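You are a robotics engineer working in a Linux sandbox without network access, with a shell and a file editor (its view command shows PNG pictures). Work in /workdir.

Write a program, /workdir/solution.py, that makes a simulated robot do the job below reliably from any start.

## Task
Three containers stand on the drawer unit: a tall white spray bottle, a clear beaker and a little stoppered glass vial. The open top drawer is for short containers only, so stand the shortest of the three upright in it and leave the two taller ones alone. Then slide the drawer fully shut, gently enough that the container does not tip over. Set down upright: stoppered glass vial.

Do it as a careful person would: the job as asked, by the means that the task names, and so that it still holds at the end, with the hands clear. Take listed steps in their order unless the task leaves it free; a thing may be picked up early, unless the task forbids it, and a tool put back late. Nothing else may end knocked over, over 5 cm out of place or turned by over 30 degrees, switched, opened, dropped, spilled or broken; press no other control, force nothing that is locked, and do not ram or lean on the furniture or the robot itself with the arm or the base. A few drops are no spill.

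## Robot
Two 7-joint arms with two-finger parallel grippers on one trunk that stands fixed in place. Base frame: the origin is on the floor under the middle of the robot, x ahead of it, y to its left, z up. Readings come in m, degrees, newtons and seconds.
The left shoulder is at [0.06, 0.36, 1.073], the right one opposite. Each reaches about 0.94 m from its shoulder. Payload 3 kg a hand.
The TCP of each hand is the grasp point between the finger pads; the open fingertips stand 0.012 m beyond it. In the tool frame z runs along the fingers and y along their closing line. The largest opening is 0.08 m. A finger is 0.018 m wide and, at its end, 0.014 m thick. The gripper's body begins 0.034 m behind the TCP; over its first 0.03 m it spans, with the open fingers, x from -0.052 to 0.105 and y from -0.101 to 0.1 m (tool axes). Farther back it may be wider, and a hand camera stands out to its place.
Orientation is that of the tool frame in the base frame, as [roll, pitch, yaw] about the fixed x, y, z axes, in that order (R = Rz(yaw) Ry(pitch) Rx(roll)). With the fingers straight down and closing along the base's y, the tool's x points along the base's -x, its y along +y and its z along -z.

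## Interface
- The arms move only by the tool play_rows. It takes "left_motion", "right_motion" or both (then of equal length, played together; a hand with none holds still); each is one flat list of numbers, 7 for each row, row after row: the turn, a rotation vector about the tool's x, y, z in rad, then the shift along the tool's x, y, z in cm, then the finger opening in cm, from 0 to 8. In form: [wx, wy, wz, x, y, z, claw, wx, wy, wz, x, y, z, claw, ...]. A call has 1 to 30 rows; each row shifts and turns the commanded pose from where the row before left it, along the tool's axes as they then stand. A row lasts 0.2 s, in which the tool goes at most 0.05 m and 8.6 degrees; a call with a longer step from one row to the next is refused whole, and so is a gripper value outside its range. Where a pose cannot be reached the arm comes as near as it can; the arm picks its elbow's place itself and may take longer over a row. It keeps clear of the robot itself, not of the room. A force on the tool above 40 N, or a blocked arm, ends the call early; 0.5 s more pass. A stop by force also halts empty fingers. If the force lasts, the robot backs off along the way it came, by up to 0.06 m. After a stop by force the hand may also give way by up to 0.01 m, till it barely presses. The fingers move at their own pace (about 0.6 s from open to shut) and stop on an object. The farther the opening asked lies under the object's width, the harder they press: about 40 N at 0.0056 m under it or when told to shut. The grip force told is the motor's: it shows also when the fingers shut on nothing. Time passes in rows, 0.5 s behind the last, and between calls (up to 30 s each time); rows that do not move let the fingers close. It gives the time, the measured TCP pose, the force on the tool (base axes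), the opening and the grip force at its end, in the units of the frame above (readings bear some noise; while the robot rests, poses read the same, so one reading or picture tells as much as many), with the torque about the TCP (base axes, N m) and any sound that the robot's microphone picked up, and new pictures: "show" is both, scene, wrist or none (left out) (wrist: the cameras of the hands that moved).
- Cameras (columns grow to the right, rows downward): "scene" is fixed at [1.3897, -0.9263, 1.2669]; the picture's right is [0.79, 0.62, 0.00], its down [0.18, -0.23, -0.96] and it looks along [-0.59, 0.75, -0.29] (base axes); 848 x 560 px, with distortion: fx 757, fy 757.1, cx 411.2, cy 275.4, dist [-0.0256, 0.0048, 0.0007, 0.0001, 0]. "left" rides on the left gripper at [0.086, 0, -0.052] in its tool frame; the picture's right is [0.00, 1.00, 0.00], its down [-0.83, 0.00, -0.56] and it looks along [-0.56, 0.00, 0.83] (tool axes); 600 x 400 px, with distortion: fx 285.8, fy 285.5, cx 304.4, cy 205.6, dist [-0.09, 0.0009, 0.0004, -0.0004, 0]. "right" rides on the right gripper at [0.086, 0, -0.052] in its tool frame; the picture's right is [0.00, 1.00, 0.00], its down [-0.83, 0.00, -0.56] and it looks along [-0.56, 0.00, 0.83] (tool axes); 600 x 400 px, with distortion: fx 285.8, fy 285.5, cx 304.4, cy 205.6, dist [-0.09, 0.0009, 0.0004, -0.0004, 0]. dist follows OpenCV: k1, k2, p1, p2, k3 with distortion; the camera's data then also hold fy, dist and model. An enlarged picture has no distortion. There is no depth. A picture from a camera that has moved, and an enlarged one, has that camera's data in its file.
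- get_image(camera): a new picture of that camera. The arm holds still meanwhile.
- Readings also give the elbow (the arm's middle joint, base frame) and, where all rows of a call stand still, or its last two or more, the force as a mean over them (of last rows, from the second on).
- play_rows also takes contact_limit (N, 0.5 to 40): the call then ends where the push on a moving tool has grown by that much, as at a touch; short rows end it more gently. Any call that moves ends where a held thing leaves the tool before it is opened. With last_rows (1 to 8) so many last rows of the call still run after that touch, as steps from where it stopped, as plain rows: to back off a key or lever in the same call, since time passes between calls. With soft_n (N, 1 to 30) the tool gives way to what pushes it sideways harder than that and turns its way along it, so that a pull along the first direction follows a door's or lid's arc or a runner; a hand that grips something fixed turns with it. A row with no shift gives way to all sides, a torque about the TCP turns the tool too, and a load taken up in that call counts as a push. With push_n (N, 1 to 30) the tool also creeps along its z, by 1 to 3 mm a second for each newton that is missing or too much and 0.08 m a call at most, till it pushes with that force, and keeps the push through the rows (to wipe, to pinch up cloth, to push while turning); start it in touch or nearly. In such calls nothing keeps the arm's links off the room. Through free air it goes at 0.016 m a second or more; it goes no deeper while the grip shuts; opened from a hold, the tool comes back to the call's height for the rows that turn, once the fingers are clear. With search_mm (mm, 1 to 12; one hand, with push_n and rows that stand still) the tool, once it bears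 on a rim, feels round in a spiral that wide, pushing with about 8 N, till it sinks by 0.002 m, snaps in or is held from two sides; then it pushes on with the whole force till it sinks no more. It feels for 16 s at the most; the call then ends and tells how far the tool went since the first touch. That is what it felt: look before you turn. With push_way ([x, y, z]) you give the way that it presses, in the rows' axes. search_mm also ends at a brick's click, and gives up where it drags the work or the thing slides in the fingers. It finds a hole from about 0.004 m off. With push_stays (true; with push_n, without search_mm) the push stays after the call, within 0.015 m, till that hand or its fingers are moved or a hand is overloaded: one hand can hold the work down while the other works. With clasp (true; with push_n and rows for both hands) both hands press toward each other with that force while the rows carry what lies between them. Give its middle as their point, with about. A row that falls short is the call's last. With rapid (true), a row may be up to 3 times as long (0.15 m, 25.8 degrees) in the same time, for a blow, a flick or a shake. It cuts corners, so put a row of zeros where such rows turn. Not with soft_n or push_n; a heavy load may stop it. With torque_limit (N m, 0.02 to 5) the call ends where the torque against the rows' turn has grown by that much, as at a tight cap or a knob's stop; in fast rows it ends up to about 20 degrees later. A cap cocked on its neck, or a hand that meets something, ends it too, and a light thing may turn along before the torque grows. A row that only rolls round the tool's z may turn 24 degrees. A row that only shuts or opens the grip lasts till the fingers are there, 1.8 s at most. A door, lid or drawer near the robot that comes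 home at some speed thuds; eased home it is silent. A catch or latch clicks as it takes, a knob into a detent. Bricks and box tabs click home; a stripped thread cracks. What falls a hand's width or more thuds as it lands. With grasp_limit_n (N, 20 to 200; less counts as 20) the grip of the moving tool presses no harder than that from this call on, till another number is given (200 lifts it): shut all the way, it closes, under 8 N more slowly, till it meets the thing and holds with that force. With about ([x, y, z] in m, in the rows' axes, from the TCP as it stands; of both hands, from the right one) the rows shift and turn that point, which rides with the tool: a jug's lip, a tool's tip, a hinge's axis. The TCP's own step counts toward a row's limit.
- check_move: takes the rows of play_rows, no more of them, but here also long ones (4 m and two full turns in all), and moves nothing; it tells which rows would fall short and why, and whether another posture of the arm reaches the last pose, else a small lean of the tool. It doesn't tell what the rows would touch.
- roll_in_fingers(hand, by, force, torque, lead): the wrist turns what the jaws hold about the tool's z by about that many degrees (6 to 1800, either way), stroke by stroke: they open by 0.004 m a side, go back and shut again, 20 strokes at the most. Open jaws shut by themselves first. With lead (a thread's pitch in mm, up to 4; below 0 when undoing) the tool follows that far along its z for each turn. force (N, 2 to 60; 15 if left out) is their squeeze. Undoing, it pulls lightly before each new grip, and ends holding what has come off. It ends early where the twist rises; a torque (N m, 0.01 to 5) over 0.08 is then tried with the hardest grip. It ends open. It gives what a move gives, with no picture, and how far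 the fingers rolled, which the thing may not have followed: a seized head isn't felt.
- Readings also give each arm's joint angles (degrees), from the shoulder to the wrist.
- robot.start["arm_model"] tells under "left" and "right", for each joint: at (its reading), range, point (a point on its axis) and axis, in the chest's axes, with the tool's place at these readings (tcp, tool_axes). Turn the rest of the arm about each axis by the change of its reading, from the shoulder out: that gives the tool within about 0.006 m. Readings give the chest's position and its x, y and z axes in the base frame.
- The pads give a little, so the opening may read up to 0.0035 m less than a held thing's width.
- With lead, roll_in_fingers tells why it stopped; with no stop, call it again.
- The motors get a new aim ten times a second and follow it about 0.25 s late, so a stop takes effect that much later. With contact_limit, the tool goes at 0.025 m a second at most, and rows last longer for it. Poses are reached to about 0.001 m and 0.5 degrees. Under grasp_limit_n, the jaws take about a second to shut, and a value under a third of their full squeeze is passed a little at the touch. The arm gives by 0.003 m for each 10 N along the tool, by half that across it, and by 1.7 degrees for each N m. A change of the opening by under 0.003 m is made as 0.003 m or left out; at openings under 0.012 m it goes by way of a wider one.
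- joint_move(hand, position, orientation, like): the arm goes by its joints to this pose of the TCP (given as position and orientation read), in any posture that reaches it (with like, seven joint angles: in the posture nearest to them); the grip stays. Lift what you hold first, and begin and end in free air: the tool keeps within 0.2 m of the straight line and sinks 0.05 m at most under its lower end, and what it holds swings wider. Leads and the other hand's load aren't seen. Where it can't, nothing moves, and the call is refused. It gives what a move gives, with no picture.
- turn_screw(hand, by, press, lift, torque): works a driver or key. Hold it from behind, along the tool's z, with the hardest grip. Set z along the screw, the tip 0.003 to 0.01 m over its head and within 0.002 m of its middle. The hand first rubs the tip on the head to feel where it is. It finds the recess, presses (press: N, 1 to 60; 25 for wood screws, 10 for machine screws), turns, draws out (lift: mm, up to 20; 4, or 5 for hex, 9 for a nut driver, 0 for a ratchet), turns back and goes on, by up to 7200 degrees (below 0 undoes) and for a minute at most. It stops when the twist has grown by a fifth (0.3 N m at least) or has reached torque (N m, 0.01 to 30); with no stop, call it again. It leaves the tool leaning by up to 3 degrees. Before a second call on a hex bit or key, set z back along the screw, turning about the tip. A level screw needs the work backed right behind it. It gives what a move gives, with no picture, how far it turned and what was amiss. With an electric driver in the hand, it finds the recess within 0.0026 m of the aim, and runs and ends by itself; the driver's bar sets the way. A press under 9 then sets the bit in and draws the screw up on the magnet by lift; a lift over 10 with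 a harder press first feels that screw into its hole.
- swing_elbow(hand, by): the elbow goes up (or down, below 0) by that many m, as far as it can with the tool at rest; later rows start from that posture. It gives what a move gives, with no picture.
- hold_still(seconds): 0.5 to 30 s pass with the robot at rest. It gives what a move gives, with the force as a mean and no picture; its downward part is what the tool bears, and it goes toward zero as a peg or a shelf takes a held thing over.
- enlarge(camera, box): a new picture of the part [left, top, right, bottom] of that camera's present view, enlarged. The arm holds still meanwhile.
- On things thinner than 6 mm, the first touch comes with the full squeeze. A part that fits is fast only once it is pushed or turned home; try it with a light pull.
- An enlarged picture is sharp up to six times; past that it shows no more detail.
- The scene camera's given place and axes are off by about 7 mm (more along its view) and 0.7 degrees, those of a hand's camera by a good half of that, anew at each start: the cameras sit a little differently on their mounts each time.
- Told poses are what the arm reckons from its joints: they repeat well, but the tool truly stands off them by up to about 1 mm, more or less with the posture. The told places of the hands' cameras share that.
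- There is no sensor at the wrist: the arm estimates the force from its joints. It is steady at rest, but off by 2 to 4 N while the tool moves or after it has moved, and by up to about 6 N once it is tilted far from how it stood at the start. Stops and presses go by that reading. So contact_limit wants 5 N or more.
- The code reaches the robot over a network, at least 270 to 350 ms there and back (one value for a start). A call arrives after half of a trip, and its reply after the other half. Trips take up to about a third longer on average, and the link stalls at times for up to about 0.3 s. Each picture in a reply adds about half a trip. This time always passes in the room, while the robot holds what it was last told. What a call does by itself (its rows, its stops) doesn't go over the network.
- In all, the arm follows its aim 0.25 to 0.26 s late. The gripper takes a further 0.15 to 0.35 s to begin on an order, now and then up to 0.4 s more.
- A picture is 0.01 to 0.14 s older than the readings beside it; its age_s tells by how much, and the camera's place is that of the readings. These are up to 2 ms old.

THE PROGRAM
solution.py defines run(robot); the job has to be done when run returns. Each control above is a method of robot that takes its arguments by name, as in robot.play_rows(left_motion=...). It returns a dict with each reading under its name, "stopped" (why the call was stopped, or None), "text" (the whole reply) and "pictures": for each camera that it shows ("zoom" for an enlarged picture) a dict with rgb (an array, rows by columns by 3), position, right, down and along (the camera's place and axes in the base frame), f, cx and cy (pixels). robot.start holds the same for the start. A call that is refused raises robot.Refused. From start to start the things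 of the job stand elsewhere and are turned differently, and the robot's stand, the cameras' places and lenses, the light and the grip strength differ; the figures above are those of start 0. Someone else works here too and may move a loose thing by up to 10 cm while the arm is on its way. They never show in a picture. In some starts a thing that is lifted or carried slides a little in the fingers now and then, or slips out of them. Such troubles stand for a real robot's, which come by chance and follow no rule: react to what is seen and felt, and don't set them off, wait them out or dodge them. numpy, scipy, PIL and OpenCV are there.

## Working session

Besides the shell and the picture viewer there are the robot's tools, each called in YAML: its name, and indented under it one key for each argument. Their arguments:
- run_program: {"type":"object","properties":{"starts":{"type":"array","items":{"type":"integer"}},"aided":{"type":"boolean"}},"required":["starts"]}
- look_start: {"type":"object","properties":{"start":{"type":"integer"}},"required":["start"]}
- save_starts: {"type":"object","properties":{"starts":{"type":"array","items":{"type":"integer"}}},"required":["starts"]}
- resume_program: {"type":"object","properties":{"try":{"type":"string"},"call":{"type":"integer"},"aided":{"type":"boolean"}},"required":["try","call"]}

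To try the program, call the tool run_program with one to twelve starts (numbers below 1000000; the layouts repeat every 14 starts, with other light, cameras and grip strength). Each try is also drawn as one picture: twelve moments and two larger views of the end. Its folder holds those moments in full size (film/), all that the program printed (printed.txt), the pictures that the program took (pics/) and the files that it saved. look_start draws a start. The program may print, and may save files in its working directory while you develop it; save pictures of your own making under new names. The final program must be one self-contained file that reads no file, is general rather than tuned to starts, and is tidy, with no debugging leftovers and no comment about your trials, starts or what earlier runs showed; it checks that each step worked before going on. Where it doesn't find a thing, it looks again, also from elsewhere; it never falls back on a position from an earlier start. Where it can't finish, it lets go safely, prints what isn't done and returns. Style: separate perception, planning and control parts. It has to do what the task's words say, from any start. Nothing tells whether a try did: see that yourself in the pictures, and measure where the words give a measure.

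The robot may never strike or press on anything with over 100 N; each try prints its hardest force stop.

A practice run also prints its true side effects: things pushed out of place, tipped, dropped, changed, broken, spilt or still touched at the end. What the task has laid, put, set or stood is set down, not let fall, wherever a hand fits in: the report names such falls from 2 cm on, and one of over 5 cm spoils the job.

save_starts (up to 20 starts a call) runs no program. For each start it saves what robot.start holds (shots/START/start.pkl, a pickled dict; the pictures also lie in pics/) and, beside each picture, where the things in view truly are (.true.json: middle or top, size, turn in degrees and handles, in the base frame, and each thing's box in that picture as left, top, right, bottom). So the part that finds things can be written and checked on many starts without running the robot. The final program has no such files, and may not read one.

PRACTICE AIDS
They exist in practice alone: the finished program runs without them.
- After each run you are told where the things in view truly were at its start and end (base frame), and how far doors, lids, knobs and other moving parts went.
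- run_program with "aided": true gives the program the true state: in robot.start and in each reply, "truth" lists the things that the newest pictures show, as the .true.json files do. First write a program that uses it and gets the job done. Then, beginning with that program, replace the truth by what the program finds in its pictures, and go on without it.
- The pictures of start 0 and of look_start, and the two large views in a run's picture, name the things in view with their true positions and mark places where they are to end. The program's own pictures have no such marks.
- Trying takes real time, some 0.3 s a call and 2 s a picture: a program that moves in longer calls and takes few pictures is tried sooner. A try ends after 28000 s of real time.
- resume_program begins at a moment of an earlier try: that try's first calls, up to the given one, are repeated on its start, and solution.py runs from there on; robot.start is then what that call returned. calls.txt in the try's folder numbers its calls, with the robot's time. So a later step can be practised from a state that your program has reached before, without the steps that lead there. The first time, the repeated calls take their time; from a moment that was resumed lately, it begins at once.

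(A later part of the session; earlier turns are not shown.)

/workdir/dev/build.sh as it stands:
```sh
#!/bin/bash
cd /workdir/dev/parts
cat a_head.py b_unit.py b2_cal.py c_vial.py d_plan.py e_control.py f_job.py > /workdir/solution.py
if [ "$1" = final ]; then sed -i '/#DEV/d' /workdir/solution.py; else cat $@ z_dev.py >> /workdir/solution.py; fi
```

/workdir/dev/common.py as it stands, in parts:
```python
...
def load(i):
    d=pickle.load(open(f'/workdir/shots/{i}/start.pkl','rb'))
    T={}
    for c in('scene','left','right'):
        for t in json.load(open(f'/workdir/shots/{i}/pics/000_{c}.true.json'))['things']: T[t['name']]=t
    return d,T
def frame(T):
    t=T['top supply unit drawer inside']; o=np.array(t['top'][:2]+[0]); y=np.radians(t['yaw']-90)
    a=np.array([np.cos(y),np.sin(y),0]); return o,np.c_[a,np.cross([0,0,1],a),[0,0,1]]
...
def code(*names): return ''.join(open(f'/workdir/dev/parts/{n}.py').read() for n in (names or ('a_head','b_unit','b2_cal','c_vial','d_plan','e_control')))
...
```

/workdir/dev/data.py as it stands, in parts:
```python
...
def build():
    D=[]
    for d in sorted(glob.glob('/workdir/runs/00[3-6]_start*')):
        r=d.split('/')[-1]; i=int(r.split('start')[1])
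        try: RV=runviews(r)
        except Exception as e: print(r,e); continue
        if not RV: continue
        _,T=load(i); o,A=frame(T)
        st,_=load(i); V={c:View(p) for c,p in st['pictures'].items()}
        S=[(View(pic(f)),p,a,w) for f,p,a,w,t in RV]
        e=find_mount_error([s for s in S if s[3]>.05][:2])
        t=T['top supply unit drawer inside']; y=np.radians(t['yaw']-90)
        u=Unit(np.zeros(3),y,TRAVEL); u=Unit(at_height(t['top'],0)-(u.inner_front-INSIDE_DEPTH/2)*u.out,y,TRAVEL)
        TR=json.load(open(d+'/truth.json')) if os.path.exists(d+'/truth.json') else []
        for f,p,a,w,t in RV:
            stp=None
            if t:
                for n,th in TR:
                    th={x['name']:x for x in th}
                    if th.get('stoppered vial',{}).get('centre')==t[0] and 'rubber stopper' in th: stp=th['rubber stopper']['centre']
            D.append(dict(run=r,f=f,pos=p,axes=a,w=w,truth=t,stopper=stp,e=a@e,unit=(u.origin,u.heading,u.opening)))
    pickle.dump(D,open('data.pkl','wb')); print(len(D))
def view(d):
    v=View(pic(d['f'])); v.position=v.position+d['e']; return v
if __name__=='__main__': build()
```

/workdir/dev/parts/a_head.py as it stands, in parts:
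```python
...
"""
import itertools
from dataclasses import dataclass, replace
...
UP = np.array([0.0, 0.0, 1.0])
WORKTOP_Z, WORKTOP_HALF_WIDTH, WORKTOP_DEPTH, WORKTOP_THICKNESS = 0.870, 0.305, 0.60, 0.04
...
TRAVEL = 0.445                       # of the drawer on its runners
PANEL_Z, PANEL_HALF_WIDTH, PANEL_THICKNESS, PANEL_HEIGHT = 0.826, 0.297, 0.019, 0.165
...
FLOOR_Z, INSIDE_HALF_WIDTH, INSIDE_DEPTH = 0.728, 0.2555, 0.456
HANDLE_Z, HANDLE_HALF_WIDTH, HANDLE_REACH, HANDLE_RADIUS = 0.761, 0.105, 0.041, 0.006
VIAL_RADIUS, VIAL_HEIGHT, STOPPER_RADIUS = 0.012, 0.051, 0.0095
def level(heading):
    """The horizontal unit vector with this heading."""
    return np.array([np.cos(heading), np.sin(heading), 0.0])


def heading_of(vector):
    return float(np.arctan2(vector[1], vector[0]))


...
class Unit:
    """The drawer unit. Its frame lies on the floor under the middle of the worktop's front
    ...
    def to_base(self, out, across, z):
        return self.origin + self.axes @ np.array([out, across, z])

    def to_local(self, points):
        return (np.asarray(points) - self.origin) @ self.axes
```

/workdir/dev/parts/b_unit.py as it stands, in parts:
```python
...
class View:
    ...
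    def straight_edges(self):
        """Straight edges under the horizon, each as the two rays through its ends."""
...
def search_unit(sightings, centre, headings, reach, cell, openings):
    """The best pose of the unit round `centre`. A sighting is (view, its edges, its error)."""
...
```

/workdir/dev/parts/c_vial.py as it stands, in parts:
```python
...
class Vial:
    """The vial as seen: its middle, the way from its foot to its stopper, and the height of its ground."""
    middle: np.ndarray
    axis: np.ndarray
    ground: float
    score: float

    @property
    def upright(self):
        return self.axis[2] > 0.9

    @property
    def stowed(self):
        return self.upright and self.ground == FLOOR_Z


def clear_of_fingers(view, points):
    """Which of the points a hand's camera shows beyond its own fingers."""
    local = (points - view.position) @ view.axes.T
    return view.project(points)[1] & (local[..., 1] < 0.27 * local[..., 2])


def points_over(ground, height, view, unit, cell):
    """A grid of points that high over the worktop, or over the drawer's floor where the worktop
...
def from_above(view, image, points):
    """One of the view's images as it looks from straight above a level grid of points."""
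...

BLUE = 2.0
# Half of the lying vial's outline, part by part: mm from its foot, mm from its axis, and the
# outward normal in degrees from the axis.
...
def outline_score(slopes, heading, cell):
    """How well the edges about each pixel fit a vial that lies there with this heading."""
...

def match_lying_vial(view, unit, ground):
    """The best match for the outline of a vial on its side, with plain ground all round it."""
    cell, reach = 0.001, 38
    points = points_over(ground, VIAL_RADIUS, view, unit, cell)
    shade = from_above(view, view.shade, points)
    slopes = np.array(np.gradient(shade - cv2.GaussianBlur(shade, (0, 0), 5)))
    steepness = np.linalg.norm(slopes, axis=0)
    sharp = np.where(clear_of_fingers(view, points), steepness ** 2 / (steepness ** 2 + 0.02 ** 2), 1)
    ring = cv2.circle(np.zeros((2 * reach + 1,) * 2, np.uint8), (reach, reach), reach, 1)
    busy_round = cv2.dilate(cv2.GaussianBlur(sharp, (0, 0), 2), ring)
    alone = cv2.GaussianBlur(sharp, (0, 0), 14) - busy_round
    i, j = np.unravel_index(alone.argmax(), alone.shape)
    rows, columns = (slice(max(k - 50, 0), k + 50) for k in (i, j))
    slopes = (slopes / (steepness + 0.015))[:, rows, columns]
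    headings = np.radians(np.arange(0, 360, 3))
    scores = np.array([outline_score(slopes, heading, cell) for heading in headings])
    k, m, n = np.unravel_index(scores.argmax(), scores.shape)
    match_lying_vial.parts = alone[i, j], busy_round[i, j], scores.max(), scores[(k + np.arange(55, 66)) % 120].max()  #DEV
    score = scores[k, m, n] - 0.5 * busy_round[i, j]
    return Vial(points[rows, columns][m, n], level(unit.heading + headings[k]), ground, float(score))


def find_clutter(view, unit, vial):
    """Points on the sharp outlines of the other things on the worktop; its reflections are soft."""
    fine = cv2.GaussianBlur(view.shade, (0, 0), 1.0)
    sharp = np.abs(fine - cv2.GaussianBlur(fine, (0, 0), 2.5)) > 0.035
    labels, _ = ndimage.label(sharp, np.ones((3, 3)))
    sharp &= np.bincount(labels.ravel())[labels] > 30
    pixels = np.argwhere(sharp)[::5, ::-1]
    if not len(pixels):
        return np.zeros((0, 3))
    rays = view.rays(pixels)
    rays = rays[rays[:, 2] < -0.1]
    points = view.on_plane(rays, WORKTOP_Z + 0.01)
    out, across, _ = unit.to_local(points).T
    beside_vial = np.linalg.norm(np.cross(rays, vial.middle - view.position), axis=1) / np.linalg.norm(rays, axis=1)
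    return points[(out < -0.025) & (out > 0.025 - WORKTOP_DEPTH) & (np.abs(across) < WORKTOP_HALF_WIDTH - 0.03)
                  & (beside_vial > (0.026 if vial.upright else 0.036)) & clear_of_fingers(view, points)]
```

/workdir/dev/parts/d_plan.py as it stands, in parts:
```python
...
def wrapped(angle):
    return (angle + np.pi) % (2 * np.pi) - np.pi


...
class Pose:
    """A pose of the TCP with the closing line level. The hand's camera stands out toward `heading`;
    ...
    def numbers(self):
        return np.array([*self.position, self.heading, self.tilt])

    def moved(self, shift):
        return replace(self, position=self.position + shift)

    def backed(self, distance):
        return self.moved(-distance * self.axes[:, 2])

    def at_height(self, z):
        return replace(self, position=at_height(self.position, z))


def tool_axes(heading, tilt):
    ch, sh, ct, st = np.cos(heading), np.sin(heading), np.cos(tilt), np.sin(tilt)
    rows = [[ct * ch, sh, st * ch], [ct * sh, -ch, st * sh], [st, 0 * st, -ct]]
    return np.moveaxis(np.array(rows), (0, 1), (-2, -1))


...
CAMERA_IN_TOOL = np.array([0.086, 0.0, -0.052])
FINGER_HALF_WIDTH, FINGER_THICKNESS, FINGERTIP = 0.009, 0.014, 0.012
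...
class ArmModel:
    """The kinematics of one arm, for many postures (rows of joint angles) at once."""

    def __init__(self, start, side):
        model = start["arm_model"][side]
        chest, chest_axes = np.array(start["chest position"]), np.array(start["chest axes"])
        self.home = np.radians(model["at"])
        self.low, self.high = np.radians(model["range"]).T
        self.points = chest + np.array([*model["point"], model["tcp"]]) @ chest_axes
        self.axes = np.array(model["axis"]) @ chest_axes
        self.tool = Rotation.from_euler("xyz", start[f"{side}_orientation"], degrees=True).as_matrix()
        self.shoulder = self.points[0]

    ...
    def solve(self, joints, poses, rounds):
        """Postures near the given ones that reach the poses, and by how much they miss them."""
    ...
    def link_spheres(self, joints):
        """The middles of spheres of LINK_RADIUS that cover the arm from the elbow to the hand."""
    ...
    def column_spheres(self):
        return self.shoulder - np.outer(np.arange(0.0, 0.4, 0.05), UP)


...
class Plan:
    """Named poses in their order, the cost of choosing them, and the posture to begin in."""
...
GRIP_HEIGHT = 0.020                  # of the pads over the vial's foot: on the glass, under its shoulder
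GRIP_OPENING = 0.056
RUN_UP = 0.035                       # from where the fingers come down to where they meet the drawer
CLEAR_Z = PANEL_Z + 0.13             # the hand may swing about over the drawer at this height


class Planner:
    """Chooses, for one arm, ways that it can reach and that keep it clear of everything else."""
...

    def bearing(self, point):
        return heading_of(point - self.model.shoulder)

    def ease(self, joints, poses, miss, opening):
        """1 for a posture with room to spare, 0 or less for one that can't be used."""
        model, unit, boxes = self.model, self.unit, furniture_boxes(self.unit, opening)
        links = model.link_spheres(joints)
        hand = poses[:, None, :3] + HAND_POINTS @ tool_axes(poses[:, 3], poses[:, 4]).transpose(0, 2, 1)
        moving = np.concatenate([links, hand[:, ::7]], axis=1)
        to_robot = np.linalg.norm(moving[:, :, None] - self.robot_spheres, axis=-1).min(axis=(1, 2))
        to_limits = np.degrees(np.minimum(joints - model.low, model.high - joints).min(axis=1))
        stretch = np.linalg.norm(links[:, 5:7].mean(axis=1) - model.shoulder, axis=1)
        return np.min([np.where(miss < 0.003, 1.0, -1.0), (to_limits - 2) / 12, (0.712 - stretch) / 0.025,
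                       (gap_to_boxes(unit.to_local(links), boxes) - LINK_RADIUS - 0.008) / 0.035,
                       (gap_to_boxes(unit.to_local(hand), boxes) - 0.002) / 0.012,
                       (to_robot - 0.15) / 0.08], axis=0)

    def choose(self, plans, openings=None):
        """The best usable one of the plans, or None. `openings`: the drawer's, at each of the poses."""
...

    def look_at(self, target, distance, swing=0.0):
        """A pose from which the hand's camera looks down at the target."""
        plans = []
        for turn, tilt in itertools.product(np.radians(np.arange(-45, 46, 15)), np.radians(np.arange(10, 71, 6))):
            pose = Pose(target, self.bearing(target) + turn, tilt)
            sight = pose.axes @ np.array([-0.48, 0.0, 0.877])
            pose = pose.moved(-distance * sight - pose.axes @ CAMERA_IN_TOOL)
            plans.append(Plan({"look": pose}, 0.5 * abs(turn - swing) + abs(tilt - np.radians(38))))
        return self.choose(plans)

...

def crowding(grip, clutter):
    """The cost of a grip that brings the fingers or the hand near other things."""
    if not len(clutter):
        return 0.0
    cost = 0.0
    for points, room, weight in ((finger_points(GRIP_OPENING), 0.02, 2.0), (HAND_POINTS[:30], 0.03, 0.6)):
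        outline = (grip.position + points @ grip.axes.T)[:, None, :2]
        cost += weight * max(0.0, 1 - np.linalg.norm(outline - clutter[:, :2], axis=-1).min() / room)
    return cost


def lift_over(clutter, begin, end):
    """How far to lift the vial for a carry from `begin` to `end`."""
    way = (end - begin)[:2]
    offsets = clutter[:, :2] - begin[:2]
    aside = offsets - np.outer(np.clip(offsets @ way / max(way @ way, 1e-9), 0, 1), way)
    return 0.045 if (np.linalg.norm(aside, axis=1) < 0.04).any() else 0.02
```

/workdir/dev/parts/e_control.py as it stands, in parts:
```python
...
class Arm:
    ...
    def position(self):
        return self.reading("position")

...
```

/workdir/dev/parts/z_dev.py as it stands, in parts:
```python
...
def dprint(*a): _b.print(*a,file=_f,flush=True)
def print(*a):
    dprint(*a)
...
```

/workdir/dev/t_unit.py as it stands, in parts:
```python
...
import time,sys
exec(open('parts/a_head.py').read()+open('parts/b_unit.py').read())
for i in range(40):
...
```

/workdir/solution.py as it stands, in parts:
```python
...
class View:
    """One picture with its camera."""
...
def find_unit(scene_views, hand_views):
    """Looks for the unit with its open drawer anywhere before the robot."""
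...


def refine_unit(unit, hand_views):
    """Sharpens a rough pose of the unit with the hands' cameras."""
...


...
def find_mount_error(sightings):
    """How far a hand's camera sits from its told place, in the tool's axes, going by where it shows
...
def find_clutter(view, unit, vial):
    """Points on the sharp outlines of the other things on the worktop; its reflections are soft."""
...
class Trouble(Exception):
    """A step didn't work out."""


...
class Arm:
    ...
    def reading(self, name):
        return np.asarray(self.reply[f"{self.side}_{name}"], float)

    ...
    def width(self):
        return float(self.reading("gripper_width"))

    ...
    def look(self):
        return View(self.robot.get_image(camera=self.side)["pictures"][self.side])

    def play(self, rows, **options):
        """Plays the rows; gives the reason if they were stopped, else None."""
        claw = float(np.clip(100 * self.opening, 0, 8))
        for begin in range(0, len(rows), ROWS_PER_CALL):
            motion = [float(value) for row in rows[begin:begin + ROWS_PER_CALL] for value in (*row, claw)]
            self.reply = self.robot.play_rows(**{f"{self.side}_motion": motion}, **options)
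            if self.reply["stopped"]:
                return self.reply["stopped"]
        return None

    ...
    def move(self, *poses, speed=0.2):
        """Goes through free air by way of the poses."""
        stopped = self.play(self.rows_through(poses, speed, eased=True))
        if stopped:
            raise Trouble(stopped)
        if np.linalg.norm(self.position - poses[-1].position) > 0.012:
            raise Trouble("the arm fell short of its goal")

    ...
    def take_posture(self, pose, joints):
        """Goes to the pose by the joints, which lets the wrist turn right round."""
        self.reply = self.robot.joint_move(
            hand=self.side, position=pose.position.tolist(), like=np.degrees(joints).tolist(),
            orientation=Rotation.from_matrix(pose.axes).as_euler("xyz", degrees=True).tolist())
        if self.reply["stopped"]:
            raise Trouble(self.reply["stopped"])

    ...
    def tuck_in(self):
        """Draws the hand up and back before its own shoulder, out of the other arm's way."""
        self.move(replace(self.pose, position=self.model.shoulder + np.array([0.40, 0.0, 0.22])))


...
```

```bash
cd /workdir/dev && python - <<'E'
s=open('parts/c_vial.py').read()
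a=s.index('def match_lying_vial'); b=s.index('def find_clutter')
s=s[:a]+'''def match_lying_vial(view, unit, ground):
    """The best match for the outline of a vial on its side, with plain ground all round it."""
    cell, reach = 0.001, 38
    points = points_over(ground, VIAL_RADIUS, view, unit, cell)
    shade = from_above(view, view.shade, points)
    slopes = np.array(np.gradient(shade - cv2.GaussianBlur(shade, (0, 0), 5))) * clear_of_fingers(view, points)
    steepness = np.linalg.norm(slopes, axis=0)
    slopes /= steepness + 0.015
    sharp = np.pad((steepness ** 2 / (steepness ** 2 + 0.02 ** 2))[10:-10, 10:-10], 10)
    ring = cv2.circle(np.zeros((2 * reach + 1,) * 2, np.uint8), (reach, reach), reach, 1)
    busy_round = cv2.dilate(cv2.GaussianBlur(sharp, (0, 0), 2), ring)
    alone = cv2.GaussianBlur(sharp, (0, 0), 14) - busy_round
    headings, matches = np.radians(np.arange(0, 360, 4)), []
    for _ in range(3):
        spot = np.unravel_index(alone.argmax(), alone.shape)
        rows, columns = (slice(max(k - 45, 0), k + 45) for k in spot)
        alone[rows, columns] = -np.inf
        scores = np.array([outline_score(slopes[:, rows, columns], heading, cell) for heading in headings])
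        k, i, j = np.unravel_index(scores.argmax(), scores.shape)
        matches.append(Vial(points[rows, columns][i, j], level(unit.heading + headings[k]), ground,
                            float(scores[k, i, j] - 0.5 * busy_round[spot])))
        if matches[-1].score >= max(m.score for m in matches): match_lying_vial.parts = busy_round[spot], scores.max(), scores[(k + np.arange(41, 50)) % 90].max()  #DEV
        if alone.max() < 0.05:
            break
    return max(matches, key=lambda match: match.score)


def find_vial(view, unit, ground):
    """The vial on the worktop or on the drawer's floor, if the view shows it there."""
    for match, least_score in ((match_standing_vial, 0.2), (match_lying_vial, 0.29)):
        vial = match(view, unit, ground)
        dprint('    ', match.__name__, ground, unit.to_local(vial.middle)[:2], vial.middle[:2], '%.2f' % vial.score, np.round(match.parts, 2), round(np.degrees(heading_of(vial.axis))))  #DEV
        if vial.score >= least_score:
            return vial
    return None


'''+s[b:]
s=s.replace('BLUE = 2.0\n','').replace('BLUE *','2 *')
open('parts/c_vial.py','w').write(s)

s=open('parts/b_unit.py').read()
s+='''

def measure_opening(unit, view):
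    """How far the drawer of a unit whose place is known stands open."""
    return search_unit([(view, view.straight_edges(), 0.0)], unit.origin, [unit.heading],
                       0.006, 0.002, (0.0, TRAVEL + 0.006)).opening

'''
open('parts/b_unit.py','w').write(s)

s=open('parts/d_plan.py').read()
s=s.replace('''CLEAR_Z = PANEL_Z + 0.13             # the hand may swing about over the drawer at this height
''','''LIFT = 0.035                         # keeps the vial off the ground even if it slides down to its lip
CLEAR_Z = WORKTOP_Z + 0.125          # the hand goes from place to place at this height or higher
''')
a=s.index('    def look_at'); b=s.index('def crowding')
s=s[:a]+'''    def overviews(self, ground):
        """Targets and distances from which the hand's camera covers the worktop or the drawer's floor."""
        if ground == FLOOR_Z:
            middle = self.unit.inner_front / 2
            spots = [(middle, 0.0, 0.48), (middle, 0.14, 0.4), (middle, -0.1, 0.4), (1.7 * middle, 0.05, 0.4)]
        else:
            spots = [(-0.14, 0.04, 0.38), (-0.12, 0.18, 0.38), (-0.1, -0.1, 0.38), (-0.3, 0.15, 0.5)]
        return [(self.unit.to_base(out, self.own_side * across, ground), distance) for out, across, distance in spots]

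    def look_at(self, target, distance, swing=0.0):
        """A pose from which the hand's camera looks down at the target."""
        plans = []
        for turn, tilt in itertools.product(np.radians(np.arange(-45, 46, 15)), np.radians(np.arange(10, 71, 6))):
            pose = Pose(target, self.bearing(target) + turn, tilt)
            sight = pose.axes @ np.array([-0.48, 0.0, 0.877])
            pose = pose.moved(-distance * sight - pose.axes @ CAMERA_IN_TOOL)
            cost = 0.5 * abs(turn - swing) + abs(tilt - np.radians(38) - 0.3 * abs(swing))
            plans.append(Plan({"above": pose.at_least(CLEAR_Z), "look": pose}, cost))
        return self.choose(plans)

    def drawer_spots(self):
        """Places for the vial on the open part of the drawer's floor, with their costs."""
        best = 0.62 * self.unit.inner_front
        return [(self.unit.to_base(best + out, across, FLOOR_Z), 1.5 * np.hypot(out, across))
                for out in (-0.05, 0.0) for across in (-0.1, -0.05, 0.0, 0.05, 0.1)]

    def standing_moves(self, vial):
        """Grips on the standing vial's body, each with its cost and the ways to end in the drawer."""
        place = at_height(vial.middle, vial.ground + GRIP_HEIGHT)
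        for turn in np.radians(np.arange(-60, 61, 10)):
            for tilt in np.radians((14, 22, 30, 36, 42, 48)):
                ends = [(Pose(spot + GRIP_HEIGHT * UP, self.bearing(spot), tilt), cost)
                        for spot, cost in self.drawer_spots()]
                yield Pose(place, self.bearing(place) + turn, tilt), 0.4 * abs(turn) + abs(tilt - np.radians(36)), ends

    def lying_moves(self, vial):
        """The same for a vial on its side. The hand has room to swing it up nearly all the way, and it
        settles on its foot by itself. Failing that, it is first laid where that can be done."""
        place, swing = at_height(vial.middle, vial.ground + 0.0165), np.radians(74)
        for way, righting_tilt in ((1, -21), (-1, 44)):
            heading, tilt = heading_of(way * vial.axis), np.radians(righting_tilt)
            yield Pose(place, heading, tilt), 0.0, [
                (Pose(spot + 0.029 * UP, heading + turn, tilt + way * swing), cost + 0.03 * abs(turn))
                for spot, cost in self.drawer_spots() for turn in np.radians(np.arange(-150, 151, 30))]
            for tilt in np.radians((-21, 0, 20, 40)):
                yield Pose(place, heading, tilt), 3.0, [
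                    (Pose(spot + 0.0165 * UP, heading_of(way * (self.model.shoulder - spot)), tilt), cost)
                    for spot, cost in self.drawer_spots()]

    def transfer(self, vial, clutter):
        """Takes the vial by its body and sets it down in the drawer."""
        plans = []
        for grip, grip_cost, ends in self.standing_moves(vial) if vial.upright else self.lying_moves(vial):
            near, lifted = grip.backed(0.055).moved(0.01 * UP), grip.moved(LIFT * UP)
            grip_cost += crowding(grip, clutter)
            plans += [Plan({"above": near.at_height(CLEAR_Z), "near": near, "grip": grip, "lifted": lifted,
                            "over": down.at_height(lifted.position[2]).at_least(down.position[2] + LIFT),
                            "down": down}, grip_cost + cost) for down, cost in ends]
        return self.choose(plans)

    def slide(self, final_opening):
        """Slides the drawer with the shut fingertips, on the upper rim of its panel or on its handle."""
        unit, touches, plans = self.unit, [], []
        inward, pushing = unit.heading + np.pi, final_opening < unit.opening
        rim, away = (unit.face, unit.out) if pushing else (unit.face - PANEL_THICKNESS, -unit.out)
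        for across, turn, tilt in itertools.product((0.0, 0.08, 0.16, 0.24), np.radians(np.arange(-45, 46, 15)),
                                                    np.radians((15, 30) if pushing else (0, 15))):
            touch = Pose(unit.to_base(rim, self.own_side * across, PANEL_Z - 0.006), inward + turn, tilt)
            lead = np.abs(unit.out @ touch.axes) @ (FINGER_HALF_WIDTH, FINGER_THICKNESS, FINGERTIP)
            touches.append((touch.moved(lead * away), 0.1 + 0.3 * abs(turn) + abs(across - 0.08)))
        if final_opening == 0:       # only the handle stands proud of the worktop in the end
            for across, turn, tilt in itertools.product((0.0, 0.04), np.radians((-10, 0, 10)), np.radians((68, 76))):
                bar = unit.to_base(unit.face + HANDLE_REACH - HANDLE_RADIUS, self.own_side * across, HANDLE_Z)
                touches.append((Pose(bar, inward + turn, tilt).backed(FINGERTIP + HANDLE_RADIUS), abs(turn)))
        for touch, cost in touches:
            ready = touch.moved(RUN_UP * away)
            plans.append(Plan({"above": ready.at_height(CLEAR_Z), "ready": ready, "touch": touch,
                               "end": touch.moved((final_opening - unit.opening) * unit.out)}, cost))
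        return self.choose(plans, [unit.opening] * 3 + [final_opening])


'''+s[b:s.index('\n\ndef lift_over')]
s=s.replace('''    def bearing(self, point):''','''    @property
    def own_side(self):
        """Toward which side of the unit, across it, the arm's shoulder is."""
        return np.copysign(1.0, self.unit.to_local(self.model.shoulder)[1])

    def bearing(self, point):''')
s=s.replace('''        return replace(self, position=at_height(self.position, z))
''','''        return replace(self, position=at_height(self.position, z))

    def at_least(self, z):
        return self.at_height(max(self.position[2], z))
''')
open('parts/d_plan.py','w').write(s)
E
cat > t_plan.py <<'E'
from common import *
import sys,time,multiprocessing as mp
exec(code('a_head','b_unit','b2_cal','c_vial','d_plan'))
def setup(i):
    st,T=load(i); t=T['top supply unit drawer inside']; y=np.radians(t['yaw']-90)
    u=Unit(np.zeros(3),y,TRAVEL); u=Unit(at_height(t['top'],0)-(u.inner_front-INSIDE_DEPTH/2)*u.out,y,TRAVEL)
    m=ArmModel(st,'left'); r=ArmModel(st,'right')
    p=Pose(r.shoulder+[.4,0,.22],np.pi,0).numbers[None]; j,_=r.solve(r.home[None],p,30)
    P=Planner(m,u,np.vstack([r.link_spheres(j)[0],r.column_spheres(),p[0,:3]]))
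    return P,u,T
def one(i):
    P,u,T=setup(i); c=np.array(T['stoppered vial']['centre']); N=np.zeros((0,3)); o=[str(i),'side%d'%P.own_side]
    e=lambda p:'--' if p is None else '%.1f'%P.last_ease
    o+=['look']+[e(P.look_at(*a)) for g in (WORKTOP_Z,FLOOR_Z) for a in P.overviews(g)]
    t=time.time(); p=P.transfer(Vial(c,UP,WORKTOP_Z,1),N); o+=['T%.1fs'%(time.time()-t),e(p),'%d'%np.degrees(p['grip'].tilt),str(u.to_local(p['down'].position)[:2].round(2))]
    o+=['cl',e(P.look_at(at_height(c,WORKTOP_Z),.24)),e(P.look_at(at_height(p['down'].position,FLOOR_Z),.24))]
    o+=['mv']+[e(P.transfer(Vial(c+d*level(P.bearing(c)),UP,WORKTOP_Z,1),N)) for d in (-.1,.05,.1)]
    for op in (.22,.25,.29):
        P.unit=u; o+=['|',e(P.slide(op))]; P.unit=replace(u,opening=op); o+=[e(P.slide(0)),e(P.slide(.42)),e(P.look_at(*P.overviews(FLOOR_Z)[0]))]
    return ' '.join(o)
if __name__=='__main__':
    print(load(0)[0]['arm_model']['left']['range'],[t for n,t in load(0)[1].items() if 'spray' in n or 'bottle' in n])
    print('\n'.join(mp.Pool().map(one,range(14))))
E
OPENBLAS_NUM_THREADS=1 python t_plan.py
```

```text
[[-164.0, 164.0], [-99.0, 99.0], [-164.0, 164.0], [6.0, 174.0], [-164.0, 164.0], [-33.0, 179.0], [-209.0, 119.0]] []
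0 side-1 look 1.0 1.0 1.0 1.0 1.0 1.0 1.0 1.0 T1.5s 0.9 36 [0.19 0.05] cl 1.0 1.0 mv 1.0 -- -- | 1.0 1.0 1.0 1.0 | 1.0 1.0 1.0 1.0 | 1.0 1.0 1.0 1.0
1 side-1 look 1.0 1.0 1.0 1.0 1.0 1.0 1.0 1.0 T2.3s 1.0 36 [0.24 0.05] cl 1.0 1.0 mv 1.0 1.0 1.0 | 1.0 1.0 1.0 1.0 | 1.0 1.0 1.0 1.0 | 1.0 0.9 1.0 1.0
2 side-1 look 1.0 1.0 1.0 1.0 1.0 1.0 1.0 1.0 T2.8s 1.0 29 [ 0.24 -0.  ] cl 1.0 1.0 mv 1.0 1.0 1.0 | 1.0 1.0 1.0 1.0 | 1.0 1.0 1.0 1.0 | 1.0 1.0 1.0 1.0
3 side-1 look 1.0 1.0 1.0 1.0 1.0 1.0 1.0 1.0 T0.8s 0.5 42 [0.19 0.05] cl 1.0 1.0 mv 1.0 -- -- | 1.0 1.0 1.0 1.0 | 1.0 1.0 1.0 1.0 | 1.0 1.0 1.0 1.0
4 side-1 look 1.0 1.0 1.0 1.0 1.0 1.0 1.0 1.0 T2.9s 1.0 29 [ 0.24 -0.  ] cl 1.0 1.0 mv 1.0 1.0 1.0 | 1.0 1.0 1.0 1.0 | 1.0 1.0 1.0 1.0 | 1.0 1.0 1.0 1.0
5 side-1 look 1.0 1.0 1.0 1.0 1.0 1.0 1.0 1.0 T1.6s 0.8 36 [0.19 0.05] cl 1.0 1.0 mv 1.0 -- -- | 1.0 1.0 1.0 1.0 | 1.0 1.0 1.0 1.0 | 1.0 1.0 1.0 1.0
6 side-1 look 1.0 1.0 1.0 1.0 1.0 1.0 1.0 1.0 T2.7s 1.0 36 [0.24 0.05] cl 1.0 1.0 mv 1.0 1.0 1.0 | 1.0 0.9 1.0 1.0 | 1.0 0.9 1.0 1.0 | 1.0 0.7 1.0 1.0
7 side-1 look 1.0 1.0 1.0 1.0 1.0 1.0 1.0 1.0 T2.6s 1.0 36 [0.24 0.05] cl 1.0 1.0 mv 1.0 1.0 1.0 | 0.9 0.9 1.0 1.0 | 0.9 1.0 1.0 1.0 | 0.9 0.8 1.0 1.0
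8 side-1 look 1.0 1.0 1.0 1.0 1.0 1.0 1.0 1.0 T2.5s 1.0 36 [0.24 0.05] cl 1.0 1.0 mv 1.0 1.0 0.6 | 1.0 0.9 1.0 1.0 | 1.0 0.8 1.0 1.0 | 1.0 0.6 1.0 1.0
9 side-1 look 1.0 1.0 1.0 1.0 1.0 1.0 1.0 1.0 T1.9s 1.0 36 [0.24 0.1 ] cl 1.0 1.0 mv 0.9 1.0 1.0 | 0.9 1.0 1.0 1.0 | 1.0 1.0 1.0 1.0 | 1.0 1.0 1.0 1.0
10 side-1 look 1.0 1.0 1.0 1.0 1.0 1.0 1.0 1.0 T1.5s 1.0 36 [0.19 0.05] cl 1.0 1.0 mv 1.0 0.2 -- | 1.0 1.0 1.0 1.0 | 1.0 1.0 1.0 1.0 | 1.0 1.0 1.0 1.0
11 side-1 look 1.0 1.0 1.0 1.0 1.0 1.0 1.0 1.0 T2.1s 1.0 36 [0.24 0.05] cl 1.0 1.0 mv 1.0 1.0 1.0 | 0.8 0.9 1.0 1.0 | 0.8 1.0 1.0 1.0 | 0.8 0.8 1.0 1.0
12 side-1 look 1.0 1.0 1.0 1.0 1.0 1.0 1.0 1.0 T1.2s 0.9 36 [0.19 0.05] cl 1.0 1.0 mv 1.0 -- -- | 1.0 1.0 1.0 1.0 | 1.0 1.0 1.0 1.0 | 1.0 1.0 1.0 1.0
13 side-1 look 1.0 1.0 1.0 1.0 1.0 1.0 1.0 1.0 T2.1s 1.0 36 [0.24 0.05] cl 1.0 1.0 mv 1.0 1.0 1.0 | 0.9 0.9 1.0 1.0 | 0.9 1.0 1.0 1.0 | 0.9 0.8 1.0 1.0
```

```bash
cd /workdir/dev && cat > s.py <<'E'
from t_plan import *
rng=np.random.default_rng(0)
for i in range(14):
    P,u,T=setup(i); c=np.array(T['stoppered vial']['centre'])[:2]
    a=rng.uniform(0,7,4000); p=c+rng.uniform(.03,.1,4000)[:,None]*np.c_[np.cos(a),np.sin(a)]
    L=np.linalg.norm(p-[.06,.36],axis=1); R=np.linalg.norm(p-[.06,-.36],axis=1)
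    print(i,c,'%.3f %.3f'%(np.linalg.norm(c-[.06,.36]),np.linalg.norm(c-[.06,-.36])),'left %.2f right only %.2f'%((L<.92).mean(),((L>=.92)&(R<.92)).mean()))
P,u,T=setup(0); c=np.array(T['stoppered vial']['centre'])
for d in np.arange(.02,.06,.005):
    q=c+d*level(P.bearing(c)); p=P.transfer(Vial(q,UP,WORKTOP_Z,1),np.zeros((0,3))); print('%.3f'%np.linalg.norm(q[:2]-[.06,.36]),p and (round(P.last_ease,2),np.degrees(p['grip'].tilt)))
E
OPENBLAS_NUM_THREADS=1 python s.py
```

```text
0 [0.935 0.267] 0.880 1.076 left 0.69 right only 0.00
1 [0.783 0.277] 0.728 0.964 left 1.00 right only 0.00
2 [0.772 0.359] 0.712 1.012 left 1.00 right only 0.00
3 [0.95  0.252] 0.897 1.080 left 0.56 right only 0.00
4 [0.833 0.369] 0.773 1.063 left 1.00 right only 0.00
5 [0.936 0.267] 0.881 1.077 left 0.69 right only 0.00
6 [0.776 0.214] 0.731 0.918 left 1.00 right only 0.00
7 [0.796 0.123] 0.773 0.880 left 1.00 right only 0.00
8 [0.838 0.202] 0.794 0.960 left 1.00 right only 0.00
9 [0.437 0.8  ] 0.579 1.220 left 1.00 right only 0.00
10 [0.915 0.349] 0.855 1.111 left 0.87 right only 0.00
11 [0.695 0.224] 0.649 0.863 left 1.00 right only 0.00
12 [0.933 0.27 ] 0.878 1.077 left 0.72 right only 0.00
13 [0.782 0.137] 0.756 0.877 left 1.00 right only 0.00
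0.900 (0.41, 42.0)
0.905 (0.21, 42.0)
0.910 (0.24, 48.00000000000001)
0.915 (0.04, 48.00000000000001)
0.920 None
0.925 None
0.930 None
0.935 None
```

```bash
cd /workdir/dev && python - <<'E'
s=open('parts/d_plan.py').read()
a=s.index('        place = at_height(vial.middle, vial.ground + GRIP_HEIGHT)'); b=s.index('    def lying_moves')
s=s[:a]+'''        for turn, tilt in itertools.product(np.radians((-60, -40, -20, -10, 0, 10, 20, 40, 60)),
                                            np.radians((14, 24, 36, 42, 48, 56))):
            height = GRIP_HEIGHT + 0.055 * max(tilt - np.radians(48), 0)    # a flatter hand needs more room
            grip = Pose(at_height(vial.middle, vial.ground + height), self.bearing(vial.middle) + turn, tilt)
            yield grip, 0.4 * abs(turn) + abs(tilt - np.radians(36)), [
                (Pose(spot + height * UP, self.bearing(spot), tilt), cost) for spot, cost in self.drawer_spots()]

'''+s[b:]
s=s.replace('(0.712 - stretch) / 0.025','(0.717 - stretch) / 0.03').replace('for out in (-0.05, 0.0) for across in (-0.1, -0.05, 0.0, 0.05, 0.1)','for out in (-0.08, -0.04, 0.0) for across in (-0.1, -0.05, 0.0, 0.05, 0.1)')
open('parts/d_plan.py','w').write(s)
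E
cat > parts/e_control.py <<'E'


# ======================================================================================
# Control
# ======================================================================================

class Trouble(Exception):
    """A step didn't work out."""


class FellShort(Trouble):
    """The arm came to rest before its goal without meeting anything."""


ROW_TIME, ROWS_PER_CALL = 0.2, 30
GRIP_FORCE = 25.0


class Arm:
    """Moves one arm and keeps its newest readings and its pictures."""

    def __init__(self, robot, side):
        self.robot, self.side, self.reply = robot, side, robot.start
        self.model = ArmModel(robot.start, side)
        self.opening = self.width
        self.mount_error = np.zeros(3)
        self.shots = []
        self.keep_picture(robot.start)

    def reading(self, name):
        return np.asarray(self.reply[f"{self.side}_{name}"], float)

    @property
    def position(self):
        return self.reading("position")

    @property
    def axes(self):
        return Rotation.from_euler("xyz", self.reading("orientation"), degrees=True).as_matrix()

    @property
    def pose(self):
        axes = self.axes
        return Pose(self.position, heading_of(np.cross(UP, axes[:, 1])), np.arctan2(axes[2, 0], -axes[2, 2]))

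    @property
    def joints(self):
        return np.radians(self.reading("joint angles"))

    @property
    def width(self):
        return float(self.reading("gripper_width"))

    @property
    def holding(self):
        return self.opening == 0 and self.width > 0.008

    def body_spheres(self):
        return np.vstack([self.model.link_spheres(self.joints[None])[0], self.model.column_spheres(), self.position])

    def keep_picture(self, reply):
        self.shots.append((reply["pictures"][self.side], self.position, self.axes, self.width))

    def look(self):
        self.keep_picture(self.robot.get_image(camera=self.side))
        return View(self.shots[-1][0], self.axes @ self.mount_error)

    def calibrated_views(self):
        """Finds the camera's true place from all its pictures so far, and gives them."""
        self.mount_error = find_mount_error([(View(picture), *hand) for picture, *hand in self.shots])
        return [View(picture, axes @ self.mount_error) for picture, _, axes, _ in self.shots]

    def play(self, rows, **options):
        """Plays the rows; gives the reason if they were stopped, else None."""
        claw = float(np.clip(100 * self.opening, 0, 8))
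        for begin in range(0, len(rows), ROWS_PER_CALL):
            motion = [float(value) for row in rows[begin:begin + ROWS_PER_CALL] for value in (*row, claw)]
            self.reply = self.robot.play_rows(**{f"{self.side}_motion": motion}, **options)
            if self.reply["stopped"]:
                return self.reply["stopped"]
        return None

    def rows_through(self, poses, speed, eased):
        rows, here, axes = [], self.pose.numbers, self.axes
        for pose in poses:
            begin, change = here, pose.numbers - here
            change[3] = wrapped(change[3])
            steps = max(np.linalg.norm(change[:3]) / (speed * ROW_TIME), np.linalg.norm(change[3:]) / np.radians(7))
            shares = np.linspace(0, 1, 1 + max(1, int(np.ceil(steps * (1.5 if eased else 1)))))[1:]
            for share in (3 - 2 * shares) * shares ** 2 if eased else shares:
                there = begin + share * change
                next_axes = tool_axes(there[3], there[4])
                rows.append([*Rotation.from_matrix(axes.T @ next_axes).as_rotvec(), *(100 * (there - here)[:3] @ axes)])
                here, axes = there, next_axes
        return rows

    def move(self, *poses, speed=0.2):
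        """Goes through free air by way of the poses."""
        stopped = self.play(self.rows_through(poses, speed, eased=True))
        if stopped:
            raise Trouble(stopped)
        twist = Rotation.from_matrix(self.axes.T @ poses[-1].axes).magnitude()
        if np.linalg.norm(self.position - poses[-1].position) > 0.008 or twist > np.radians(5):
            raise FellShort("the arm fell short of its goal")

    def feel_toward(self, pose, speed, force):
        """Creeps toward the pose; tells whether it was stopped on the way."""
        return self.play(self.rows_through([pose], speed, eased=False), contact_limit=force) is not None

    def take_posture(self, pose, joints):
        """Goes to the pose by the joints, which lets the wrist turn right round."""
        self.reply = self.robot.joint_move(
            hand=self.side, position=pose.position.tolist(), like=np.degrees(joints).tolist(),
            orientation=Rotation.from_matrix(pose.axes).as_euler("xyz", degrees=True).tolist())
        if self.reply["stopped"]:
            raise Trouble(self.reply["stopped"])

    def rise_to(self, z):
        if self.position[2] < z - 0.005:
            with suppress(FellShort):
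                self.move(self.pose.at_height(z))

    def go_above(self, plan):
        """Goes over everything to where the plan begins; by the joints, and higher, if it can't go straight."""
        above = plan["above"]
        if abs(plan.joints[6] - self.joints[6]) < np.radians(100):
            with suppress(FellShort):
                self.move(self.pose.at_least(CLEAR_Z), above)
                return
        self.rise_to(CLEAR_Z + 0.07)
        self.take_posture(above.at_least(CLEAR_Z + 0.07), plan.joints)
        self.move(above)

    def set_fingers(self, opening):
        self.opening = opening
        self.play([np.zeros(6)], grasp_limit_n=GRIP_FORCE)

    def set_down(self, pose):
        """Lowers the held vial by feel till it bears on the ground, and lets go of it."""
        for _ in range(3):
            before = self.position[2]
            self.feel_toward(pose.moved(-0.008 * UP), speed=0.008, force=6)
            if not self.holding or min(self.position[2] - pose.position[2], before - self.position[2]) < 0.003:
                break
        self.set_fingers(GRIP_OPENING)

    def let_go(self):
        """Frees the hand wherever it is, without dropping anything, and takes it up out of the way."""
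        if self.holding:
            self.set_down(self.pose.at_height(FLOOR_Z + GRIP_HEIGHT))
        elif self.opening < GRIP_OPENING:
            self.set_fingers(GRIP_OPENING)
        self.rise_to(CLEAR_Z)

    def tuck_in(self):
        """Draws the hand up and back before its own shoulder, out of the other arm's way."""
        with suppress(FellShort):
            self.move(replace(self.pose, position=self.model.shoulder + np.array([0.40, 0.0, 0.22])))
E
cat > parts/f_job.py <<'E'


# ======================================================================================
# The job
# ======================================================================================

def required(plan, what):
    if plan is None:
        raise Trouble(f"the arm has no clear way to {what}")
    dprint(what, plan)  #DEV
    return plan


class Job:
    """The steps of the job, each checked before the next."""

    def __init__(self, robot):
        self.robot = robot
        self.arm, self.idle = Arm(robot, "left"), Arm(robot, "right")
        self.planner = None
        self.stowed = False

    @property
    def unit(self):
        return self.planner.unit

    def hand_views(self):
        return self.arm.calibrated_views() + self.idle.calibrated_views()

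    def look_at(self, target, distance, swing=0.0):
        """A view of the target from above, or None if the camera can't get there."""
        plan = self.planner.look_at(target, distance, swing) or self.planner.look_at(target, distance + 0.1, swing)
        if plan is None:
            return None
        with suppress(FellShort, self.robot.Refused):
            self.arm.go_above(plan)
            if plan["look"].position[2] < CLEAR_Z:
                self.arm.move(plan["look"])
        return self.arm.look()

    def locate_unit(self):
        scene = View(self.robot.start["pictures"]["scene"])
        for _ in range(3):
            unit = find_unit([scene], self.hand_views())
            dprint(unit)  #DEV
            if unit.support > 4.8:
                self.arm, self.idle = sorted((self.arm, self.idle),
                                             key=lambda arm: np.linalg.norm(arm.model.shoulder - unit.origin))
                self.idle.tuck_in()
                self.planner = Planner(self.arm.model, unit, self.idle.body_spheres())
                for ground in (FLOOR_Z, WORKTOP_Z):
                    self.look_at(*self.planner.overviews(ground)[0])
                self.planner.unit = refine_unit(unit, self.hand_views())
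                dprint(self.unit, self.arm.side, self.arm.mount_error)  #DEV
                if self.unit.support > 4.5:
                    return
            for arm in (self.arm, self.idle):
                arm.tuck_in()
                arm.look()
            scene = View(self.robot.get_image(camera="scene")["pictures"]["scene"])
        raise Trouble("the drawer unit wasn't found")

    def inspect(self, place):
        """Looks closely at a place on the ground. Gives the vial there and the view of it, or None."""
        for swing in (0.0, 0.5, -0.5):
            view = self.look_at(place, 0.24, swing)
            vial = view and find_vial(view, self.unit, place[2])
            if vial and np.linalg.norm((vial.middle - place)[:2]) < 0.03:
                return vial, view
            if vial:
                place = at_height(vial.middle, vial.ground)
            elif swing:
                break
        return None

    def search(self, likely_place):
        """Finds the vial, wherever it is now. Gives it with the other things about it."""
        grounds = (WORKTOP_Z, FLOOR_Z)
        found, views = likely_place is not None and self.inspect(likely_place), []
        for target, distance in itertools.chain(*zip(*(self.planner.overviews(ground) for ground in grounds))):
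            if found:
                break
            views = [self.look_at(target, distance)]
            glimpse = views[0] and find_vial(views[0], self.unit, target[2])
            found = glimpse and self.inspect(at_height(glimpse.middle, glimpse.ground))
        if not found:
            raise Trouble("the vial is to be seen neither on the unit nor in the drawer")
        vial, close_view = found
        return vial, np.vstack([find_clutter(view, self.unit, vial) for view in (*views, close_view)])

    def take(self, vial, plan):
        """Grips the vial, after a last look to see that it is still there."""
        arm = self.arm
        arm.opening = GRIP_OPENING
        arm.go_above(plan)
        arm.move(plan["near"], speed=0.12)
        seen = find_vial(arm.look(), self.unit, vial.ground) if vial.upright else vial
        if seen is None or seen.upright != vial.upright or np.linalg.norm(seen.middle - vial.middle) > 0.01:
            raise Trouble("the vial is no longer where it was")
        arm.move(plan["grip"].moved(seen.middle - vial.middle), speed=0.07)
        arm.set_fingers(0.0)
        if abs(arm.width - 2 * VIAL_RADIUS) > 0.005:
            raise Trouble("the fingers didn't close on the vial")

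    def carry(self, plan, may_regrip):
        """Takes the held vial into the drawer and sets it down; puts it back if that isn't safe."""
        arm, width = self.arm, self.arm.width
        try:
            arm.move(plan["lifted"], speed=0.07)
            if may_regrip and width - arm.width > 0.0015:
                raise Trouble("the vial slid in the fingers")
            arm.move(plan["over"], plan["down"].moved(LIFT * UP), speed=0.15)
        except Trouble:
            if arm.holding:
                arm.move(arm.pose.at_least(plan["lifted"].position[2]), plan["lifted"], speed=0.1)
                arm.set_down(plan["grip"])
            raise
        arm.set_down(plan["down"])

    def stow_vial(self, likely_place):
        """Works till the vial is seen standing in the drawer, and gives it."""
        for attempt in range(8):
            vial, clutter = self.search(likely_place)
            self.stowed = vial.stowed
            if self.stowed:
                return vial
            plan = required(self.planner.transfer(vial, clutter), "the vial")
            try:
                self.take(vial, plan)
                self.carry(plan, may_regrip=attempt < 3)
            except (Trouble, self.robot.Refused) as trouble:
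                print(f"Looking again: {trouble}")
            under_hand = WORKTOP_Z if self.unit.to_local(self.arm.position)[0] < 0 else FLOOR_Z
            likely_place = at_height(self.arm.position, under_hand)
            self.arm.let_go()
        raise Trouble("the vial couldn't be stood in the drawer")

    def slide_drawer(self, opening):
        """Eases the drawer to this opening; to 0 means till it bears on its stop."""
        arm, plan = self.arm, required(self.planner.slide(opening), "the drawer's front")
        way, end = np.sign(opening - self.unit.opening) * self.unit.out, plan["end"]
        arm.rise_to(CLEAR_Z)
        arm.opening = 0.0
        arm.go_above(plan)
        arm.move(plan["ready"], speed=0.15)
        for force in (12, 22):
            if (end.position - arm.position) @ way > 0.02:
                arm.feel_toward(end.moved(-0.015 * way), speed=0.025, force=force + 3)
            home = False
            if (end.position - arm.position) @ way < 0.02:
                home = arm.feel_toward(end.moved(0.0 if opening else 0.02 * way), speed=0.008, force=force)
            short = (end.position - arm.position) @ way
            dprint('short', short, home)  #DEV
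            arm.move(arm.pose.moved(-0.03 * way), speed=0.06)
            if short < 0.008 and (home or opening):
                break
        else:
            raise Trouble("the drawer didn't go all the way")
        self.planner.unit = replace(self.unit, opening=opening)

    def check_ride(self, vial, opening_before):
        """Looks how far the drawer went and whether the vial still stands in it."""
        view = self.look_at(self.unit.to_base(0.6 * self.unit.inner_front, 0.0, FLOOR_Z), 0.42)
        if view:
            self.planner.unit = replace(self.unit, opening=measure_opening(self.unit, view))
        dprint(self.unit)  #DEV
        seen = view and find_vial(view, self.unit, FLOOR_Z)
        if not (seen and seen.stowed):
            place = at_height(vial.middle, FLOOR_Z) + (self.unit.opening - opening_before) * self.unit.out
            seen, _ = self.inspect(place) or (None, None)
        self.stowed = bool(seen and seen.stowed)

    def work(self):
        self.locate_unit()
        wide_open, likely_place = self.unit.opening, None
        for _ in range(2):
            vial = self.stow_vial(likely_place)
            opening = self.unit.opening
            last_sight = min(self.unit.to_local(vial.middle)[0] - 0.04, 0.2)
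            if last_sight > 0.03:
                self.slide_drawer(opening - last_sight)
                self.check_ride(vial, opening)
            if self.stowed:
                if self.planner.slide(0.0) is None:
                    self.slide_drawer(self.unit.opening / 2)
                self.slide_drawer(0.0)
                return
            self.slide_drawer(wide_open - 0.015)
            self.arm.let_go()
            likely_place = at_height(vial.middle, FLOOR_Z)
        raise Trouble("the vial doesn't stay upright in the moving drawer")


def run(robot):
    job = Job(robot)
    try:
        job.work()
        print("Done: the vial stands in the drawer, and the drawer is shut.")
    except (Trouble, robot.Refused) as trouble:
        left = "shutting the drawer" if job.stowed else "standing the vial in the drawer and shutting it"
        print(f"Not done: {left} ({trouble}).")
    try:
        job.arm.let_go()
    except (Trouble, robot.Refused) as trouble:
        print(f"Not done: taking the hand clear ({trouble}).")
E
sed -i 's/^import itertools$/import itertools\nfrom contextlib import suppress/' parts/a_head.py
./build.sh && cd .. && python -m pyflakes solution.py; python -c "import solution"; cd dev; cat > s.py <<'E'
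from t_plan import *
for i in range(14):
    P,u,T=setup(i); print(i,u.origin[:2].round(2),end=' ')
print([ (n,t.get('size')) for n,t in T.items()])
E
python s.py
```

```text
0 [0.86 0.15] 1 [0.79 0.08] 2 [0.82 0.12] 3 [0.86 0.15] 4 [0.86 0.15] 5 [0.86 0.15] 6 [0.79 0.01] 7 [0.72 0.01] 8 [0.79 0.01] 9 [0.5  0.67] 10 [0.86 0.15] 11 [0.72 0.01] 12 [0.86 0.15] 13 [0.72 0.01] [('stoppered vial', [0.025, 0.025, 0.048]), ('top supply unit drawer inside', [0.511, 0.456]), ('top supply unit drawer', None), ('rubber stopper', [0.019, 0.019, 0.01])]
python3.13: No module named pyflakes
```

```bash
cd /workdir/dev && python - <<'E'
s=open('parts/f_job.py').read()
s=s.replace('''                self.arm, self.idle = sorted((self.arm, self.idle),
                                             key=lambda arm: np.linalg.norm(arm.model.shoulder - unit.origin))
''','''                middle = unit.to_base(-WORKTOP_DEPTH / 2, 0.0, WORKTOP_Z)
                self.arm, self.idle = sorted((self.arm, self.idle),
                                             key=lambda arm: np.linalg.norm(arm.model.shoulder - middle))
''')
open('parts/f_job.py','w').write(s)
E
./build.sh
```

```text
(no output)
```

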